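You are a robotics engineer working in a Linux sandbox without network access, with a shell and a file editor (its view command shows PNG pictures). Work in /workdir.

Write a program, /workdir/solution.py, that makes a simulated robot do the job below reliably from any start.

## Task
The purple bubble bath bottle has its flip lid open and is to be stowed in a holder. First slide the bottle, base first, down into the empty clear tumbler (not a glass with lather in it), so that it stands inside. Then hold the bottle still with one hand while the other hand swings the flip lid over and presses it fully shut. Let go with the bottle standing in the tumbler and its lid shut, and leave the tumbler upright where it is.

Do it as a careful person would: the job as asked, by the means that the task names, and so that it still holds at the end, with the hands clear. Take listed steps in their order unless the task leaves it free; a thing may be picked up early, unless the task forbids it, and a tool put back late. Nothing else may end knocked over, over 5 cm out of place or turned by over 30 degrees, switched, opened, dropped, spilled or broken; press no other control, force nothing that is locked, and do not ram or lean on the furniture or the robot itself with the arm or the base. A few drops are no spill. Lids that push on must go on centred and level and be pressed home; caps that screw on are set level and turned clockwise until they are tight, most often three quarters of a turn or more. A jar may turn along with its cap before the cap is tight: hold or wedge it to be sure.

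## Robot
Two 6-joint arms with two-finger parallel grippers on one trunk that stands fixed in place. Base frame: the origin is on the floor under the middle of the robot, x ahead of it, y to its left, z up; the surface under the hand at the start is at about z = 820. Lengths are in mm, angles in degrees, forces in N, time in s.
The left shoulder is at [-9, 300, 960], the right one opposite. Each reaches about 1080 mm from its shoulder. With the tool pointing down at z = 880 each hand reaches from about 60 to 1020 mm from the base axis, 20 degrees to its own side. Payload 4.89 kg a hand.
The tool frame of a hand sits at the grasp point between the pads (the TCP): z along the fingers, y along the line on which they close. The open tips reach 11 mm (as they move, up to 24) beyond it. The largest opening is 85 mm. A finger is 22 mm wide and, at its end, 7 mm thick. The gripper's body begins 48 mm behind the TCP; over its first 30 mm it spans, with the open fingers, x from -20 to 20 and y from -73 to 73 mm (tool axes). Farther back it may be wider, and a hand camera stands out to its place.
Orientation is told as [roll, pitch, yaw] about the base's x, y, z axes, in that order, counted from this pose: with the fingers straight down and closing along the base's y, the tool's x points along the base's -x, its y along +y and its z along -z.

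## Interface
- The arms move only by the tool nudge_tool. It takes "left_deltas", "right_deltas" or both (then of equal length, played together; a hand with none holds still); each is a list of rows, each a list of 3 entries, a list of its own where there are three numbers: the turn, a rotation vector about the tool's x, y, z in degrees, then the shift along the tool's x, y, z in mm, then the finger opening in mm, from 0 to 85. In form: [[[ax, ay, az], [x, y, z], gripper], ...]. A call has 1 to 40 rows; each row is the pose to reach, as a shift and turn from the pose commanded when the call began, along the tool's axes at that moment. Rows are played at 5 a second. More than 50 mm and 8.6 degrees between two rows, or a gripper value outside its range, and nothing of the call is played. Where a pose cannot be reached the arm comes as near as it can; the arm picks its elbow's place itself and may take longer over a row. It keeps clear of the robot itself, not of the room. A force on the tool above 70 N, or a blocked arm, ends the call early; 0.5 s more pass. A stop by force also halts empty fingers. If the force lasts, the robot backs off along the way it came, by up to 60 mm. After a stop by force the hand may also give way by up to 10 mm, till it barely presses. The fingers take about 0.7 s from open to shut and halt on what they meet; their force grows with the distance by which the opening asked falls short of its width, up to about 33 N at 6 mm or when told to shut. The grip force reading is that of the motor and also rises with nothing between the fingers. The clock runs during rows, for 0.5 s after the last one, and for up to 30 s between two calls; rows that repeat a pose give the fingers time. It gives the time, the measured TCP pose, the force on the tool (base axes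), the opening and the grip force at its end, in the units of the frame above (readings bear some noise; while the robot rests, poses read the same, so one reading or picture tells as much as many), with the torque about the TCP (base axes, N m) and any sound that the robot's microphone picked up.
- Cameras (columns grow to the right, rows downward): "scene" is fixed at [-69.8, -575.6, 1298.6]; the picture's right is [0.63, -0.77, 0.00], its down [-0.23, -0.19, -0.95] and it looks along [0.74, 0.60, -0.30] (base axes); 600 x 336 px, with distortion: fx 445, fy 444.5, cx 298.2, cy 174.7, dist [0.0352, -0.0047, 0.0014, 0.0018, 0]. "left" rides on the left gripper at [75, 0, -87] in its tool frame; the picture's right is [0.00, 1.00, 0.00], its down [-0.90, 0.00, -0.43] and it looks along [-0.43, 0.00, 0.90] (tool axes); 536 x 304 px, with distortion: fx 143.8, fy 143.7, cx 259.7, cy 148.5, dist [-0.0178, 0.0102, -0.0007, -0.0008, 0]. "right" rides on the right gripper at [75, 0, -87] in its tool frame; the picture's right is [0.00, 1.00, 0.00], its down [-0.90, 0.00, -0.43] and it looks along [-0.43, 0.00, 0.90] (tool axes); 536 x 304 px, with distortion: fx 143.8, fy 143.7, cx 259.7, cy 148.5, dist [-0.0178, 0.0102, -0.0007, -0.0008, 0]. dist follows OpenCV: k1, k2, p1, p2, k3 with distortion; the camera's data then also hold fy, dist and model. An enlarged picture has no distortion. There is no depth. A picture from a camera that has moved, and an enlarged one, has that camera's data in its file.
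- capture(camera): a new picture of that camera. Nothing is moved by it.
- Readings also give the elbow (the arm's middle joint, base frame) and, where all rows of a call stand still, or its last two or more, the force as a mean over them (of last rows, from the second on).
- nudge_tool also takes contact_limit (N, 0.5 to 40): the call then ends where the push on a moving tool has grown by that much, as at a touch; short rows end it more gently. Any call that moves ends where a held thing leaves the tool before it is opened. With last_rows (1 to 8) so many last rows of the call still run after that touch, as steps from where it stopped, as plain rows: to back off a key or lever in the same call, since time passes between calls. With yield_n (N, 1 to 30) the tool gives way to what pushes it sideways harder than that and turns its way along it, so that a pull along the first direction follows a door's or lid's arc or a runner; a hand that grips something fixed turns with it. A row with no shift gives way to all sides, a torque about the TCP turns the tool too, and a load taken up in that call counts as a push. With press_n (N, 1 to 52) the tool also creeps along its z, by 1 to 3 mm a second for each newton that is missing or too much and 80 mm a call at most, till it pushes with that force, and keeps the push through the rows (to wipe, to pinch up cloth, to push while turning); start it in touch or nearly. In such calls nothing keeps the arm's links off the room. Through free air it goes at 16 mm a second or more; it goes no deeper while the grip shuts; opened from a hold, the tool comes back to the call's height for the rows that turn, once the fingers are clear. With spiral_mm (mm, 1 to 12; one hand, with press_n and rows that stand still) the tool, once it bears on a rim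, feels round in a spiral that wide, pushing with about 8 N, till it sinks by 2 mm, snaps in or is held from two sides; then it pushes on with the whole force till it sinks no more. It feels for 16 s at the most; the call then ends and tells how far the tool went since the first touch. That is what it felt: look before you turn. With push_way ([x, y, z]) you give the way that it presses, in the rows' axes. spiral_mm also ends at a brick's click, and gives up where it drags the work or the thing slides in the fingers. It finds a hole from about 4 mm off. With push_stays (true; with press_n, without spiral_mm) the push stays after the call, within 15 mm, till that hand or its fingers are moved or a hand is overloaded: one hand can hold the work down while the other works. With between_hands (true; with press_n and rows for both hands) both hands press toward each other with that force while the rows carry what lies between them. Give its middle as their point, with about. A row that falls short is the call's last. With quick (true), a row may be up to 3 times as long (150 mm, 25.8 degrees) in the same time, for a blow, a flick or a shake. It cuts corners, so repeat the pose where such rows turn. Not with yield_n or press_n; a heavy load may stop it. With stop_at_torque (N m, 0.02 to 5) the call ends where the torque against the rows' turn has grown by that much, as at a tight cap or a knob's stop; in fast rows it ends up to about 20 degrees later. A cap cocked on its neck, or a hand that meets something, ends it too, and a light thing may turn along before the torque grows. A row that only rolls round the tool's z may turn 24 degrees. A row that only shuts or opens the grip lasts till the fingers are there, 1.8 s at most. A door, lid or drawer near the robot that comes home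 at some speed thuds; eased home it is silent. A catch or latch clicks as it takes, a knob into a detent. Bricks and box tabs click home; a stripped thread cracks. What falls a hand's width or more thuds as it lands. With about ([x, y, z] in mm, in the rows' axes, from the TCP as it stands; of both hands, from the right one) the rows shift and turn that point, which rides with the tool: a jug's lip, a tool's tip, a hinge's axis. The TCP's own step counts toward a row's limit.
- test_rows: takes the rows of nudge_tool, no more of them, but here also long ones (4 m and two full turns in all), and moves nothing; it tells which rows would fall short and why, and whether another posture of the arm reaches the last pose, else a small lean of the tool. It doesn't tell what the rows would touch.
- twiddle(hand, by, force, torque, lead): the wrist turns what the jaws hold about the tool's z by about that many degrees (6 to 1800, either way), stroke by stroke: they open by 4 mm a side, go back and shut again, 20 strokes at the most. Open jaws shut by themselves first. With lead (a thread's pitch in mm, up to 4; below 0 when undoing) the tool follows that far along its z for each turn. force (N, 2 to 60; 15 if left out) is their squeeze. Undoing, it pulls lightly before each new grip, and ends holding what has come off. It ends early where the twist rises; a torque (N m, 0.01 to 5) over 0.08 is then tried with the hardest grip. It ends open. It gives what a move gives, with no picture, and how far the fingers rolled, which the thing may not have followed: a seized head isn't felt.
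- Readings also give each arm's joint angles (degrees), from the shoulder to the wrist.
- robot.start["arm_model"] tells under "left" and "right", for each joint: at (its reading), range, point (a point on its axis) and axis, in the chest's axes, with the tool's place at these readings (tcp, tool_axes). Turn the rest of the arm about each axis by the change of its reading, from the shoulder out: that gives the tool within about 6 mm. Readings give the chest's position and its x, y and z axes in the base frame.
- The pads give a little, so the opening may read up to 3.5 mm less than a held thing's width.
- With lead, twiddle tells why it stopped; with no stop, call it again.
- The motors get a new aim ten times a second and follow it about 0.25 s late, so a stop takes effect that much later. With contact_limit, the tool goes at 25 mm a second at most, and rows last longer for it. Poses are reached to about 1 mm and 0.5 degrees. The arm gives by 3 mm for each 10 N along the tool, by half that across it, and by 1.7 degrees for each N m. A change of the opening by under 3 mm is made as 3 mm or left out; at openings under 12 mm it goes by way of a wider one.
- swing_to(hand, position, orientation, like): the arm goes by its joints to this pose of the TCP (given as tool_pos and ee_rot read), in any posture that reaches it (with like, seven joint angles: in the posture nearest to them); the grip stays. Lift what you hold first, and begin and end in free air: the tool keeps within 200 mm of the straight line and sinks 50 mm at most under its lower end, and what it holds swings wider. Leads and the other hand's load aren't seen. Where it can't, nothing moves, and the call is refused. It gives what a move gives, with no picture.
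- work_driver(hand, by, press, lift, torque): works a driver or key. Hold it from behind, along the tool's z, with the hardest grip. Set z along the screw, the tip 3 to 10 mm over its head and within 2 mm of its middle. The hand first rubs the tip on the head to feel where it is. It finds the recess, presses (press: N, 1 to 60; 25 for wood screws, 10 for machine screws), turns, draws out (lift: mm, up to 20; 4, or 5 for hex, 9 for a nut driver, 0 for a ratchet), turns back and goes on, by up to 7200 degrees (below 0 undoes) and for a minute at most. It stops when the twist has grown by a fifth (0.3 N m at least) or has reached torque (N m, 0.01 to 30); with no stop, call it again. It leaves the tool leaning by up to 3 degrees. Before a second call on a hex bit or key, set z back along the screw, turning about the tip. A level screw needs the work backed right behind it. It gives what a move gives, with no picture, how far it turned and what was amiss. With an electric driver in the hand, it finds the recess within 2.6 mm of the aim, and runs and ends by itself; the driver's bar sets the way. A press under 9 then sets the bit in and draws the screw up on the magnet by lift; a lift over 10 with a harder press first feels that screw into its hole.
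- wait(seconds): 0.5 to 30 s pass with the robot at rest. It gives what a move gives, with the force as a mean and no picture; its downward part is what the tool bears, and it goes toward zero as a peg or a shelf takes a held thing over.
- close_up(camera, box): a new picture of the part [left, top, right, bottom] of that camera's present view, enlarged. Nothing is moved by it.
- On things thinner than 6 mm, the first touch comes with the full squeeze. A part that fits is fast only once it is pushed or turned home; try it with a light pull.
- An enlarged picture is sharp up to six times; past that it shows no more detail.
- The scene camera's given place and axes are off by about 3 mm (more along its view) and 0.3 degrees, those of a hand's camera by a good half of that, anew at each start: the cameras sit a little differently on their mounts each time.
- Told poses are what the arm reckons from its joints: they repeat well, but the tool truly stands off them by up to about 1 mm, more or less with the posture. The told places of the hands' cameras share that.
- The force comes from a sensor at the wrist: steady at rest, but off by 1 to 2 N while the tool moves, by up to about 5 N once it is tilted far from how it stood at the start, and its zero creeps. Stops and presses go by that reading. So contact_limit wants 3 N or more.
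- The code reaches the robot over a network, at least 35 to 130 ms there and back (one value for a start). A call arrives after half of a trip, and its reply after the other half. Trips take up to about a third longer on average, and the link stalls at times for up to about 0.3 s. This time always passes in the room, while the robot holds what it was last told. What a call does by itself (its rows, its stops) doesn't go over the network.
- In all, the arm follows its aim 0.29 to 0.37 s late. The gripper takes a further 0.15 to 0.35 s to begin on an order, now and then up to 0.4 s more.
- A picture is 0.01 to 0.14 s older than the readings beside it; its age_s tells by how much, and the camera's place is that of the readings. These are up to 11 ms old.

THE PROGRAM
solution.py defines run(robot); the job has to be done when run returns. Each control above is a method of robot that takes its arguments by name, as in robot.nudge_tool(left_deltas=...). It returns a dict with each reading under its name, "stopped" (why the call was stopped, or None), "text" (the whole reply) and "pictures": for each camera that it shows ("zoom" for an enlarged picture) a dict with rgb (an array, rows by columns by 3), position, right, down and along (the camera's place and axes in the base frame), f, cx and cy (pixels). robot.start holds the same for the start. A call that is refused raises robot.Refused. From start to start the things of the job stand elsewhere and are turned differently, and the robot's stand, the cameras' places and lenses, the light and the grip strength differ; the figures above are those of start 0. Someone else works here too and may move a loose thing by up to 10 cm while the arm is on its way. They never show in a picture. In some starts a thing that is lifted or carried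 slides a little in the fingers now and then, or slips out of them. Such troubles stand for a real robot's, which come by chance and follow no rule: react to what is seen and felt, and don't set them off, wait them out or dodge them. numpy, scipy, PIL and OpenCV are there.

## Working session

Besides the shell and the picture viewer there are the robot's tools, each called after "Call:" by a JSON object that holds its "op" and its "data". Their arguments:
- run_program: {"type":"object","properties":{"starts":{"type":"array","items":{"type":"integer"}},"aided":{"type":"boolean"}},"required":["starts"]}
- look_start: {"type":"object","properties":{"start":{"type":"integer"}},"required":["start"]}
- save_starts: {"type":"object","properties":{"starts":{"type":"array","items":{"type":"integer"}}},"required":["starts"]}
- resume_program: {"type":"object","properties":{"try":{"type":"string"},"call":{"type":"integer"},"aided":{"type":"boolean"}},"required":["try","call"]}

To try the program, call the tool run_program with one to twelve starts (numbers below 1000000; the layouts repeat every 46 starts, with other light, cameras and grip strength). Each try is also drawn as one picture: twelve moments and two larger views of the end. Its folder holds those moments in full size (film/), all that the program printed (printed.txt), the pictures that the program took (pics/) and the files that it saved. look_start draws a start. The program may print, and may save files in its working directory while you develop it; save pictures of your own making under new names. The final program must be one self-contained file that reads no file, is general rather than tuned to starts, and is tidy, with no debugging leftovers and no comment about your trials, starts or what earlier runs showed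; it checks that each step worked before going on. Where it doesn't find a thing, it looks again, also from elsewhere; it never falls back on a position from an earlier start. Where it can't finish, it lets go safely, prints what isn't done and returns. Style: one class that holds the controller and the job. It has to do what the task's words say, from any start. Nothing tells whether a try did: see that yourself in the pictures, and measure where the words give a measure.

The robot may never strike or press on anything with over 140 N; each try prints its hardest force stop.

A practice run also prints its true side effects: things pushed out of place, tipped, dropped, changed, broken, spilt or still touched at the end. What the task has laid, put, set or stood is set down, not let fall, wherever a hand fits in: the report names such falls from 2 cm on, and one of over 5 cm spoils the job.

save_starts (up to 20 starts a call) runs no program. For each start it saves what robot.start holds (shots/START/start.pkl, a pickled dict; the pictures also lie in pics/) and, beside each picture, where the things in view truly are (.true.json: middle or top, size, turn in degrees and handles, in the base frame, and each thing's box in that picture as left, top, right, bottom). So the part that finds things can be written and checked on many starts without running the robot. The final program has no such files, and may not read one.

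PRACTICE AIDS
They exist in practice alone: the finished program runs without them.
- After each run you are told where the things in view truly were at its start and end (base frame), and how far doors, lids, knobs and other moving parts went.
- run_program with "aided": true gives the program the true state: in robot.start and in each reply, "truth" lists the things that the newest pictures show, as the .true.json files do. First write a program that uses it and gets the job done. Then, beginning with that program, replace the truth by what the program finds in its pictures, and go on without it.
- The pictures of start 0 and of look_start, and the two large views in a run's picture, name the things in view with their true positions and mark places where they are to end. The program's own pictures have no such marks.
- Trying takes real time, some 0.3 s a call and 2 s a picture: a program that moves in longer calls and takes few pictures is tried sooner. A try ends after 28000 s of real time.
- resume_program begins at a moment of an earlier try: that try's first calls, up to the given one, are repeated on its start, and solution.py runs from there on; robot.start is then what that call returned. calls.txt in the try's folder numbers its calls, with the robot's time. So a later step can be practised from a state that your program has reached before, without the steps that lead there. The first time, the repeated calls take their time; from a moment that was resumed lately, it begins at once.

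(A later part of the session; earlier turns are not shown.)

```bash
cd /workdir; ls runs | tail -8; cat runs/020_start8/log.txt | cut -c1-220 | head -60; cat runs/020_start8/printed.txt | head -20; wc -l dev/main.py
```

```text
018_start4
018_start5
018_start6
018_start7
018_start8
018_start9
019_start1
020_start8
  !! #35 glass [786.0, -341.0, 857.0] -80.0 -> [784.0, -483.0, 862.0] -90.0 tilt 0
  !! #36 glass [784.0, -483.0, 862.0] -90.0 -> [786.0, -341.0, 857.0] -80.0 tilt 0
  !! #36 glass [786.0, -341.0, 857.0] -80.0 -> [784.0, -483.0, 862.0] -90.0 tilt 0
  !! #37 glass [784.0, -483.0, 862.0] -90.0 -> [786.0, -341.0, 857.0] -80.0 tilt 0
  !! #37 glass [786.0, -341.0, 857.0] -80.0 -> [784.0, -483.0, 862.0] -90.0 tilt 0
#39 t225 r104 find_tumbler m /0.53 /0.32 /0.33 /0.16 /0.15 Terr [-2.8, -6.8] lid 110/-0
#39 t225 r123 find_bottle m 0.09 0.05 0.10 0.10 0.07 0.05 0.06 0.08 0.13 B [433.3, 408.1, 850.2] yaw 63 tilt 2.4 err [0.7, 3.4, -5.1] -176 ttilt 1 Terr [-2.8, -6.8] lid 110/-0
#45 t265 r194 check_bottle m 0.38 0.45 B [431.1, 405.6, 853.7] yaw -121 tilt 0.9 err [1.2, 0.7, -1.6] 0 ttilt 1 Terr [-2.8, -6.8] lid 110/-0
#45 t265 r194 measure_lid -> 0.0 45 23 20 14 13 8 6 4 5 6 8 10 10 8 9 7
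#45 t265 r194 plan_grip right bearing 180 dip 22 cost 1.1 allow 0 h 107 drag None
#52 t276 r211 check_bottle m 0.47 B [432.2, 405.3, 853.7] yaw -123 tilt 1.1 err [1.6, 1.0, -1.6] -2 ttilt 1 Terr [-2.8, -6.8] lid 0/-0
#56 t278 r216 check_bottle m 0.49 B [431.5, 404.9, 854.0] yaw -123 tilt 0.9 err [1.3, 0.2, -1.3] -2 ttilt 1 Terr [-2.8, -6.8] lid 0/-0
#60 t281 r223 check_bottle m 0.44 B [431.1, 404.0, 852.3] yaw -122 tilt 1.0 err [0.7, -0.9, -3.0] -1 ttilt 1 Terr [-2.8, -6.8] lid 0/-0
#61 t284 r227 close_on B [431.1, 404.0, 852.3] yaw -122 tilt 1.0 err [0.7, -0.9, -3.0] -1 ttilt 1 Terr [-2.8, -6.8] lid 0/-0 grip [3.3, -0.5, 108.5] gap 40.5
     #62 right ['press_n', 'push_way', 'about'] [426.5, 399.5, 958.7] F [-2.9, -4.0, 19.7] gap 40.5  []
     #63 right ['press_n', 'push_way', 'about'] [426.9, 398.6, 956.5] F [-4.4, -6.4, 19.6] gap 40.5  []
     #64 right ['press_n', 'push_way', 'about'] [426.7, 397.6, 954.3] F [-4.2, -6.7, 18.6] gap 40.5  []
     #65 right ['press_n', 'push_way', 'about'] [425.9, 397.9, 951.9] F [-4.1, -7.8, 20.8] gap 40.5  []
#65 t301 r270 seat B [431.2, 402.8, 843.6] yaw -122 tilt 2.1 err [0.7, -1.1, -8.7] 0 ttilt 4 Terr [-3.8, -8.8] lid 0/-0 grip [3.3, -0.5, 108.5] gap 40.5
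#68 t301 r272 check_held m 0.43 0.39 0.20 0.42 B [432.2, 405.5, 851.9] yaw -123 tilt 4.2 err [-0.2, -1.1, -0.7] -1 ttilt 4 Terr [-3.8, -8.8] lid 0/-0 grip [2.6, 0.3, 100.5] gap 40.5
#68 t301 r272 measure_lid -> 0.0 55 28 16 13 10 7 7 6 8 8 9 8 9 5 7 5
#74 t313 r296 check_held m 0.40 0.40 0.19 0.41 B [433.1, 407.4, 851.4] yaw -124 tilt 5.1 err [0.1, -0.6, -0.3] -2 ttilt 5 Terr [-4.8, -9.8] lid 0/-0 grip [3.1, -0.0, 99.7] gap 40.1
#85 t337 r339 check_held m 0.37 0.35 0.17 0.36 B [434.2, 408.9, 850.4] yaw -123 tilt 5.9 err [-0.5, -1.1, -0.3] -1 ttilt 6 Terr [-5.8, -11.8] lid 110/78 grip [2.6, 0.3, 99.2] gap 40.1
#85 t337 r339 measure_lid -> 80.0 27 19 21 20 22 24 34 38 45 34 29 19 13 8 7 13
#85 t337 r339 open_lid B [434.2, 408.9, 850.4] yaw -123 tilt 5.9 err [-0.5, -1.1, -0.3] -1 ttilt 6 Terr [-5.8, -11.8] lid 80/78 grip [2.6, 0.3, 99.2] gap 40.1
#89 t341 r348 check_held m 0.48 0.48 0.24 0.49 B [433.7, 408.9, 851.5] yaw -123 tilt 5.7 err [-1.0, -0.7, 0.8] -1 ttilt 6 Terr [-5.8, -11.8] lid 80/78 grip [2.7, 0.9, 98.1] gap 40.1
     #92 left ['contact_limit'] [419.5, 396.1, 1058.4] F [0.2, -1.1, 1.1] gap 0.0 stopped in row 7 (left hand): the force on the tool changed by as much as w ['heard: click']
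     #93 left ['press_n', 'push_way'] [419.6, 396.3, 1057.9] F [-1.0, -2.8, 14.9] gap 0.0  []
#95 t356 r372 swing_lid B [433.7, 408.9, 851.5] yaw -123 tilt 5.7 err [-1.0, -0.7, 0.8] -1 ttilt 6 Terr [-5.8, -11.8] lid 0/-0 grip [2.7, 0.9, 98.1] gap 40.1
#98 t356 r374 check_held m 0.44 0.42 0.21 0.42 B [434.0, 409.2, 850.7] yaw -123 tilt 5.7 err [-0.2, -0.8, -0.1] -1 ttilt 6 Terr [-5.8, -11.8] lid 0/-0 grip [2.8, 0.2, 99.5] gap 40.1
#98 t356 r375 measure_lid -> 0.0 57 27 19 12 11 7 7 6 7 9 8 8 10 6 6 6
#100 t361 r380 let_go B [434.0, 409.2, 850.7] yaw -123 tilt 5.7 err [-0.2, -0.8, -1.1] -1 ttilt 6 Terr [-5.8, -11.8] lid 0/-0
#103 t361 r382 check_bottle m 0.48 B [434.8, 410.0, 850.3] yaw -124 tilt 5.6 err [0.6, 0.1, -1.4] -2 ttilt 6 Terr [-5.8, -11.8] lid 0/-0
#103 t361 r383 measure_lid -> 0.0 47 22 13 11 8 6 7 9 11 13 14 15 12 7 7 5
#103 t361 r383 attempt B [434.8, 410.0, 850.3] yaw -124 tilt 5.6 err [0.6, 0.1, -1.4] -2 ttilt 6 Terr [-5.8, -11.8] lid 0/-0
#107 t374 r395 clear_hands B [434.8, 410.0, 850.3] yaw -124 tilt 5.6 err [0.6, 0.1, -1.4] -2 ttilt 6 Terr [-5.8, -11.8] lid 0/-0
Done: the bottle stands in the tumbler with its lid shut.
1274 dev/main.py
```

```bash
cd /workdir; sed -n 1,420p dev/main.py
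```

```text
"""Stand the bubble bath bottle in the clear tumbler, then shut its flip lid with the other hand.

Lengths are in mm and angles in degrees; poses are 4 x 4 matrices in the base frame.
The bottle's own frame has its origin in the middle of its base, x along its broad faces,
y toward the hinge and z up its axis. Solids are arrays of balls, one row (x, y, z, radius) each.
A step that goes wrong raises RuntimeError; the hands are then cleared and the job is taken up anew.
"""
from itertools import product
from operator import itemgetter

import cv2
import numpy as np
from numpy.linalg import inv, norm
from scipy import ndimage
from scipy.spatial import cKDTree
from scipy.spatial.distance import cdist
from scipy.spatial.transform import Rotation

UP = np.array([0.0, 0.0, 1.0])
COUNTER = 820.0

# Robot
SIDE = {"left": 1, "right": -1}
OTHER = {"left": "right", "right": "left"}
CAMERAS = ("left", "right", "scene")
ARM_BASE = np.array([60.0, 420.0, 960.0])
UPPER_ARM, FOREARM, WRIST_ASIDE, WRIST, TOOL = 425.0, 392.0, 134.0, 100.0, 242.0
JOINT_LOW = np.array([-160, -88, 18, -58, 18, -165])
JOINT_HIGH = np.array([160, 105, 156, 265, 162, 165])
LENS_IN_TOOL = np.array([75.0, 0.0, -87.0])
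OPEN, SHUT = 85.0, 0.0
# Places to look from and to wait at: x, distance to the hand's own side, z, dip of the fingers
SURVEY = ((360, 320, 1250, 90), (420, 190, 1250, 90), (520, 320, 1250, 85), (550, 180, 1250, 76),
          (620, 310, 1240, 68), (700, 150, 1230, 64), (720, 260, 1230, 60))
PARK = (330, 340, 1310, 90)
# Walls are not looked for, so the arms keep this near to the middle unless the work lies farther out
LEEWAY = 565.0

# Bottle: height, half width and half thickness; labels: from and to which angle and height
PROFILE = np.array([(0, 29.5, 17.5), (3, 32.7, 19.9), (8, 33.5, 20.9), (30, 33.7, 21.1), (45, 33.1, 20.6),
                    (65, 30.5, 18.7), (85, 32.6, 20.1), (105, 33.3, 20.3), (118, 32.9, 19.8),
                    (125, 31.6, 18.9), (135, 26.7, 16.5), (145, 21.9, 16.9), (155, 18.2, 17.5), (160, 17.3, 17)])
LABELS = ((-152.4, -27.6, 15.9, 105.3), (36.4, 143.6, 20.1, 94.6))
CAP_RADIUS, CAP_FOOT, CAP_TOP = 19.3, 160.0, 175.3
HINGE = np.array([0.0, 19.5, 177.0])
LID_UNDER, LID_TOP, LID_AJAR = -1.4, 8.1, 110.0
NOTHING, PURPLE, LABEL, CAP, LID = range(5)
GRIP_HEIGHT, LIFT = 105.0, 110.0
# Grips in the bottle's frame: height, bearing, dip and roll
CARRYING_GRIPS = tuple(product((GRIP_HEIGHT,), range(0, 360, 90), (35, 22, 46, 10), (0,)))
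DRAGGING_GRIPS = tuple(product((25, GRIP_HEIGHT), range(0, 360, 90), (-46, -33, -18, 0, 18, 35), (0, 180)))

# Tumbler
RIM_HEIGHT, RIM_RADIUS = COUNTER + 91.5, 38.3
SEATED = COUNTER + 38.0

PLAIN_EDGE, PURPLE_EDGE, DARK_LINE = range(3)
MATCHED = 0.25
COST, REGRIP_COST = itemgetter(0), 6.0
ATTEMPTS = 8


def unit(vectors):
    return vectors / norm(vectors, axis=-1, keepdims=True)


def rigid(shift=(0, 0, 0), turn=(0, 0, 0)):
    """The pose with this shift and this rotation vector."""
    pose = np.eye(4)
    pose[:3, :3] = Rotation.from_rotvec(np.radians(turn)).as_matrix()
    pose[:3, 3] = shift
    return pose


def turn_of(pose):
    return Rotation.from_matrix(pose[:3, :3]).as_rotvec(degrees=True)


def heading(vector):
    return np.degrees(np.arctan2(vector[1], vector[0]))


def wrapped(angle):
    return (angle + 180) % 360 - 180


def placed(pose, points):
    """Points or balls, carried from the pose's frame into its parent's."""
    points = np.array(points, float)
    points[..., :3] = points[..., :3] @ pose[:3, :3].T + pose[:3, 3]
    return points


def balls(points, radius):
    points = np.reshape(points, (-1, 3))
    return np.c_[points, np.full(len(points), radius)]


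def ring(radius, height, count):
    angles = np.linspace(0, 2 * np.pi, count)
    return np.c_[radius * np.cos(angles), radius * np.sin(angles), np.full(count, height)]


def distance(some, others):
    return (cdist(some[:, :3], others[:, :3]) - some[:, 3:] - others[:, 3]).min()


def pointing(place, bearing, dip, roll=0):
    """Tool pose whose fingers point along a bearing and dip below the level, camera underneath."""
    return rigid(place, bearing * UP) @ rigid(turn=(0, 90 + dip, 0)) @ rigid(turn=roll * UP)


class BottleStower:
    def __init__(self, robot):
        self.robot = robot
        self.state = robot.start
        self.clicked = self.pressed = False
        self.opening = dict.fromkeys(SIDE, OPEN)
        self.hand_solids = {}
        self.build_bottle()
        self.lenses = {camera: self.picture(camera) for camera in CAMERAS}
        self.lens_poses = {hand: self.where(hand) for hand in SIDE}
        self.leeway = {hand: max(LEEWAY, self.sprawl(hand, self.arm_solid(hand, self.where(hand), OPEN, False)) + 10)
                       for hand in SIDE}
        self.clutter = None
        self.allowance = 0
        self.bottle = None
        self.lid_angle = LID_AJAR
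        self.rim = None
        self.holder = None
        self.grip = None
        self.first_place = self.picked_at = None
        self.way_out = None

    # ------------------------------------------------------------------ shapes

    @staticmethod
    def section(height):
        """Half width, half thickness and squareness of the bottle's oval section."""
        return (np.interp(height, PROFILE[:, 0], PROFILE[:, 1]), np.interp(height, PROFILE[:, 0], PROFILE[:, 2]),
                np.interp(height, (125, 155), (2.53, 2)))

    def skin(self, angle, height):
        angle, height = np.broadcast_arrays(np.radians(angle), height)
        wide, thick, power = self.section(height)
        scale = (abs(np.cos(angle)) ** power + abs(np.sin(angle)) ** power) ** (-1 / power)
        return np.stack([wide * np.cos(angle) * scale, thick * np.sin(angle) * scale, height], -1)

    @staticmethod
    def lid_frame(angle):
        """The lid's middle and axes in the bottle's frame."""
        return rigid(HINGE, (-angle, 0, 0)) @ rigid((0, -HINGE[1], 0))

    def build_bottle(self):
        """The bottle as a grid of parts, as a surface with normals, and as the curves drawn on it."""
        x, y, z = np.ogrid[-40:41, -25:26, -1:178]
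        wide, thick, power = self.section(z)
        body = (abs(x / wide) ** power + abs(y / thick) ** power < 1) & (z >= 0) & (z < CAP_FOOT)
        around = np.degrees(np.arctan2(y / thick, x / wide))
        self.parts = (body * PURPLE).astype(np.uint8)
        self.parts[(np.hypot(x, y) < CAP_RADIUS) & (z >= CAP_FOOT) & (z <= CAP_TOP)] = CAP
        self.curves = [(self.skin(np.arange(0, 361, 10), 1), PURPLE),
                       (ring(CAP_RADIUS, CAP_FOOT, 25), CAP), (ring(CAP_RADIUS, CAP_TOP, 25), CAP)]
        for first, last, low, high in LABELS:
            self.parts[body & (around > first) & (around < last) & (z > low) & (z < high)] = LABEL
            self.curves += [(self.skin(angle, np.linspace(low + 3, high - 3, 14)), LABEL) for angle in (first, last)]
            self.curves += [(self.skin(np.linspace(first + 5, last - 5, 10), level), LABEL) for level in (low, high)]
        angle, height = np.meshgrid(np.arange(0, 361, 3), np.arange(6, 158, 4))
        self.surface = self.skin(angle, height)
        self.normals = unit(np.cross(self.skin(angle + 1, height) - self.skin(angle - 1, height),
                                     self.skin(angle, height + 2) - self.skin(angle, height - 2)))

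    def bottle_solid(self, pose):
        lid = np.vstack([ring(CAP_RADIUS - 3, 3.5, 12), [(0, 0, 3.5), (0, -20, 3.5)]])
        return placed(pose, np.vstack([balls(self.surface[::3, ::10], 1), balls(ring(CAP_RADIUS - 8, 168, 7), 8),
                                       placed(self.lid_frame(self.lid_angle), balls(lid, 5))]))

    def tumbler_solid(self):
        walls = [ring(RIM_RADIUS - 5, -depth, 19) for depth in range(5, 90, 16)]
        return balls(np.vstack(walls) + self.rim[:3], 6)

    def hand_solid(self, opening):
        """The gripper and its camera in the tool frame, as boxes filled with balls."""
        opening = round(opening)
        if opening not in self.hand_solids:
            half, span = opening / 2, 62 + 13 * opening / OPEN
            tip = 11 + 13 * np.sqrt(max(0.0, 1 - (opening / OPEN) ** 2))
            boxes = [((-20, -span, -94), (20, span, -48)), ((-38, -38, -240), (38, 38, -85)),
                     ((-55, -18, -114), (-31, 18, -78)), ((35, -14, -115), (99, 14, -78))]
            for side in (1, -1):
                boxes += [((-11, side * half, tip - 37), (11, side * (half + 13), tip)),
                          ((-17, side * half, tip - 72), (17, side * (half + span + 20) / 2, tip - 37))]
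            filled = []
            for corners in boxes:
                low, high = np.min(corners, 0), np.max(corners, 0)
                radius = (high - low).min() / 2
                counts = np.ceil((high - low - 2 * radius) / (1.4 * radius) - 0.01).astype(int) + 1
                filled.append(balls(list(product(*map(np.linspace, low + radius, high - radius, counts))), radius))
            self.hand_solids[opening] = np.vstack(filled)
        return self.hand_solids[opening]

    def arm_solid(self, hand, pose, opening, strict=True):
        """The whole arm, elbow up, with its tool at this pose; if strict, None where it is out of reach."""
        side, fingers, base = SIDE[hand], pose[:3, 2], self.base(hand)
        wrist = pose[:3, 3] - TOOL * fingers
        offset = wrist - base
        swing = np.arctan2(offset[1], offset[0]) + side * np.arcsin(min(1, WRIST_ASIDE / norm(offset[:2])))
        ahead = np.array([np.cos(swing), np.sin(swing), 0])
        inward = side * np.array([ahead[1], -ahead[0], 0])
        link = unit(side * np.cross(inward, fingers))
        out, up = (offset - WRIST * link) @ ahead, (offset - WRIST * link)[2]
        bend = np.arccos(np.clip((out ** 2 + up ** 2 - UPPER_ARM ** 2 - FOREARM ** 2)
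                                 / (2 * UPPER_ARM * FOREARM), -1, 1))
        lean = np.arctan2(out, up) - np.arctan2(FOREARM * np.sin(bend), UPPER_ARM + FOREARM * np.cos(bend))
        joints = np.degrees([swing, lean, bend, lean + bend + np.pi / 2 - np.arctan2(link @ ahead, link[2]),
                             np.arccos(np.clip(fingers @ inward, -1, 1)),
                             np.arctan2(link @ pose[:3, 1], -link @ pose[:3, 0])])
        joints[3] = wrapped(joints[3] - 103) + 103
        if strict and (norm(offset[:2]) < 180 or (joints < JOINT_LOW).any() or (joints > JOINT_HIGH).any()):
            return None
        elbow = base + UPPER_ARM * (ahead * np.sin(lean) + UP * np.cos(lean))
        knee = wrist - WRIST * link
        return np.vstack([placed(pose, self.hand_solid(opening)),
                          balls(np.linspace(base, elbow, 7) + WRIST_ASIDE * inward, 62),
                          balls(np.linspace(elbow, knee - WRIST_ASIDE * inward, 8), 50),
                          balls([knee - WRIST_ASIDE / 2 * inward, knee, (knee + wrist) / 2, wrist], 52)])

    def arm_now(self, hand):
        """The arm as it stands, with what it carries."""
        arm = self.arm_solid(hand, self.where(hand), min(self.gap(hand), OPEN), strict=False)
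        return np.vstack([arm, self.bottle_solid(self.bottle)]) if hand == self.holder else arm

    @staticmethod
    def sprawl(hand, arm):
        """How far the arm stands out to its own side."""
        return (SIDE[hand] * arm[:, 1] + arm[:, 3]).max()

    @staticmethod
    def base(hand):
        return ARM_BASE * (1, SIDE[hand], 1)

    # ------------------------------------------------------------------ moving

    def where(self, hand):
        pose = rigid(self.state[hand + "_tool_pos"])
        angles = Rotation.from_euler("xyz", self.state[hand + "_ee_rot"], degrees=True)
        pose[:3, :3] = angles.as_matrix() @ np.diag([-1, 1, -1])
        return pose

    def gap(self, hand):
        return self.state[hand + "_finger_gap"]

    def nudge(self, hand, steps, **options):
        """Play poses given in the tool's present frame; returns why the call stopped early, if it did."""
        rows = [[turn_of(step).tolist(), step[:3, 3].tolist(), self.opening[hand]] for step in steps]
        self.state = self.robot.nudge_tool(**{hand + "_deltas": rows}, **options)
        self.clicked |= any(line.startswith("heard") and "click" in line for line in self.state["text"].split("\n"))
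        if hand == self.holder:
            self.bottle = self.where(hand) @ inv(self.grip)
        return self.state["stopped"]

    def play(self, hand, poses, **options):
        """Go through these poses. A stop is a setback, unless a touch is being felt for."""
        for first in range(0, len(poses), 22):
            chunk = list(poses[first:first + 22])
            origin = inv(self.where(hand))
            stopped = self.nudge(hand, [origin @ pose for pose in chunk + chunk[-1:]], **options)
            if stopped and "contact_limit" in options:
                return True
            if stopped:
                raise RuntimeError(f"the {hand} arm was stopped: {stopped}")
            if norm(self.where(hand)[:3, 3] - chunk[-1][:3, 3]) > 20:
                raise RuntimeError(f"the {hand} arm fell short of its aim")
        return False

    def fingers(self, hand, opening):
        if self.opening[hand] != opening:
            self.opening[hand] = opening
            self.nudge(hand, [np.eye(4)] * 5)

    @staticmethod
    def line(start, goal, step):
        shift, turn = goal[:3, 3] - start[:3, 3], turn_of(inv(start) @ goal)
        count = int(max(norm(shift) / step, norm(turn) * 5 / step)) + 1
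        return [rigid(share * shift) @ start @ rigid(turn=share * turn) for share in np.arange(1, count + 1) / count]

    def slide(self, hand, goal, step=20, **options):
        return self.play(hand, self.line(self.where(hand), goal, step), **options)

    def arc(self, hand, start, goal, step):
        """Poses on a way that swings about the arm's base, which keeps an upright load upright."""
        base = self.base(hand)
        wrists = [pose @ rigid(-TOOL * UP) for pose in (start, goal)]
        swings = [heading(wrist[:3, 3] - base) for wrist in wrists]
        first, last = [inv(rigid(base, swing * UP)) @ wrist for swing, wrist in zip(swings, wrists)]
        shift, turn = last[:3, 3] - first[:3, 3], turn_of(inv(first) @ last)
        dense = [rigid(base, np.interp(share, (0, 1), swings) * UP) @ rigid(share * shift) @ first
                 @ rigid(turn=share * turn) @ rigid(TOOL * UP) for share in np.linspace(0, 1, 9)]
        return [pose for a, b in zip(dense, dense[1:]) for pose in self.line(a, b, step)]

    def room(self, hand, poses, opening, things, load=None):
        """The least distance from the arm and its load to the counter, the clutter and these things."""
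        least = np.inf
        for pose in poses:
            arm = self.arm_solid(hand, pose, opening)
            if arm is None:
                return -np.inf
            if load is not None:
                arm = np.vstack([arm, placed(pose, load)])
            least = min(least, 4 * ((arm[:, 2] - arm[:, 3]).min() - COUNTER),
                        self.leeway[hand] - self.sprawl(hand, arm) + 10)
            if len(things):
                least = min(least, distance(arm, np.vstack(things)))
            if self.clutter is not None:
                apart = self.clutter.query(arm[:, :3], distance_upper_bound=130)[0] - arm[:, 3]
                least = min(least, apart.min() + self.allowance)
        return least

    def obstacles(self, hand):
        """The other arm, the tumbler and the bottle, unless that is held."""
        things = [self.arm_now(OTHER[hand]) + (0, 0, 0, 10)] + ([] if self.rim is None else [self.tumbler_solid()])
        return things if self.bottle is None or self.holder else things + [self.bottle_solid(self.bottle)]

    def route(self, hand, goal):
        """A free way to the goal: straight on if it can be, else over the top; None if there is none."""
        start, carrying = self.where(hand), hand == self.holder
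        load = self.bottle_solid(inv(self.grip)) if carrying else None
        things = self.obstacles(hand)
        opening, step = min(self.gap(hand), OPEN), 22 if carrying else 34
        ends = [self.room(hand, [pose], opening, things, load) for pose in (start, goal)]
        needed = min([35] + [end - 3 for end in ends if np.isfinite(end)])
        stops = [[start, goal]]
        for level in (1080, 1140, 1200, 1270):
            above = [rigid(max(0, level - pose[2, 3]) * UP) @ pose for pose in (start, goal)]
            stops.append([start, *above, goal])
        if not carrying:
            stops += [way[:2] + [self.station(hand, SURVEY[0])] + way[2:] for way in stops[1:]]
        best, widest = None, min(needed, 8)
        for way in stops:
            legs = [(a, b) for a, b in zip(way, way[1:]) if not np.allclose(a, b)]
            poses = [pose for a, b in legs for pose in self.arc(hand, a, b, step)] or [goal]
            room = self.room(hand, poses[1:] or poses, opening, things, load)
            if room >= needed:
                return poses
            if room > widest:
                best, widest = poses, room
        return best

    def travel(self, hand, goal):
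        poses = self.route(hand, goal)
        if poses is None:
            raise RuntimeError(f"the {hand} arm has no free way")
        self.play(hand, self.thinned(poses, 30 if hand == self.holder else 45))

    @staticmethod
    def thinned(poses, step):
        """The same way in as few rows as this step allows."""
        kept = poses[:1]
        for pose, following in zip(poses[1:], poses[2:]):
            change = inv(kept[-1]) @ following
            if norm(change[:3, 3]) > step or norm(turn_of(change)) > step / 6:
                kept.append(pose)
        return kept + poses[-1:]

    @staticmethod
    def station(hand, spot):
        return pointing((spot[0], SIDE[hand] * spot[1], spot[2]), 0, spot[3])

    def park(self, hand):
        """Take a hand straight up from among the things, then to its waiting place."""
        pose, goal = self.where(hand), self.station(hand, PARK)
        if pose[2, 3] < 1100:
            rise = self.line(pose, rigid((1130 - pose[2, 3]) * UP) @ pose, 25)
            if self.room(hand, rise, min(self.gap(hand), OPEN), self.obstacles(hand)) > 15:
                self.play(hand, rise)
        if norm(pose[:3, 3] - goal[:3, 3]) > 20:
            self.travel(hand, goal)

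    # ------------------------------------------------------------------ pictures

    def prepared(self, view, camera):
        """A picture with its log colours and purpleness, and the arms that may block its sight."""
        rgb = cv2.GaussianBlur(view["rgb"].astype(np.float32), (0, 0), 0.6 if "dist" in view else 1.0)
        red, green, blue = rgb.transpose(2, 0, 1)
        purple = np.clip((np.minimum(1.4 * red, blue) - green) / (np.maximum(blue, green) + 10) / 0.3, 0, 1)
        arms = np.vstack([self.arm_solid(hand, self.where(hand), min(self.gap(hand), OPEN), strict=False)
                          for hand in SIDE])
        view = {key: np.asarray(value) for key, value in view.items()}
        arms = arms[norm(arms[:, :3] - view["position"], axis=1) > arms[:, 3] + 28]
        return dict(view, camera=camera, arms=arms, tone=np.dstack([np.log(rgb + 12), purple]))

    def picture(self, camera):
        return self.prepared(self.robot.capture(camera=camera)["pictures"][camera], camera)

    def close_ups(self, solid, cameras=CAMERAS):
        """Enlarged pictures of this solid from those cameras that have it in sight."""
        views = []
        for camera in cameras:
            lens = dict(self.lenses[camera])
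            if camera in SIDE:
                change = self.where(camera) @ inv(self.lens_poses[camera])
                lens.update({axis: change[:3, :3] @ lens[axis] for axis in ("right", "down", "along")},
                            position=placed(change, lens["position"]))
            size = np.array(lens["rgb"].shape[1::-1])
            pixels = self.project(lens, solid[:, :3])
            pixels = pixels[((pixels > 0) & (pixels < size)).all(1)]
            if len(pixels) < len(solid) / 4:
                continue
            half = np.maximum(0.6 * np.ptp(pixels, axis=0) + 6, 28)
            middle = (pixels.min(0) + pixels.max(0)) / 2
            box = np.r_[np.maximum(middle - half, 0), np.minimum(middle + half, size)].astype(int).tolist()
            views.append(self.prepared(self.robot.close_up(camera=camera, box=box)["pictures"]["zoom"], camera))
        return views

    @staticmethod
    def project(view, points):
        offset = points - view["position"]
        depth = np.maximum(offset @ view["along"], 1e-3)
        x, y = offset @ view["right"] / depth, offset @ view["down"] / depth
        if "dist" in view:
```

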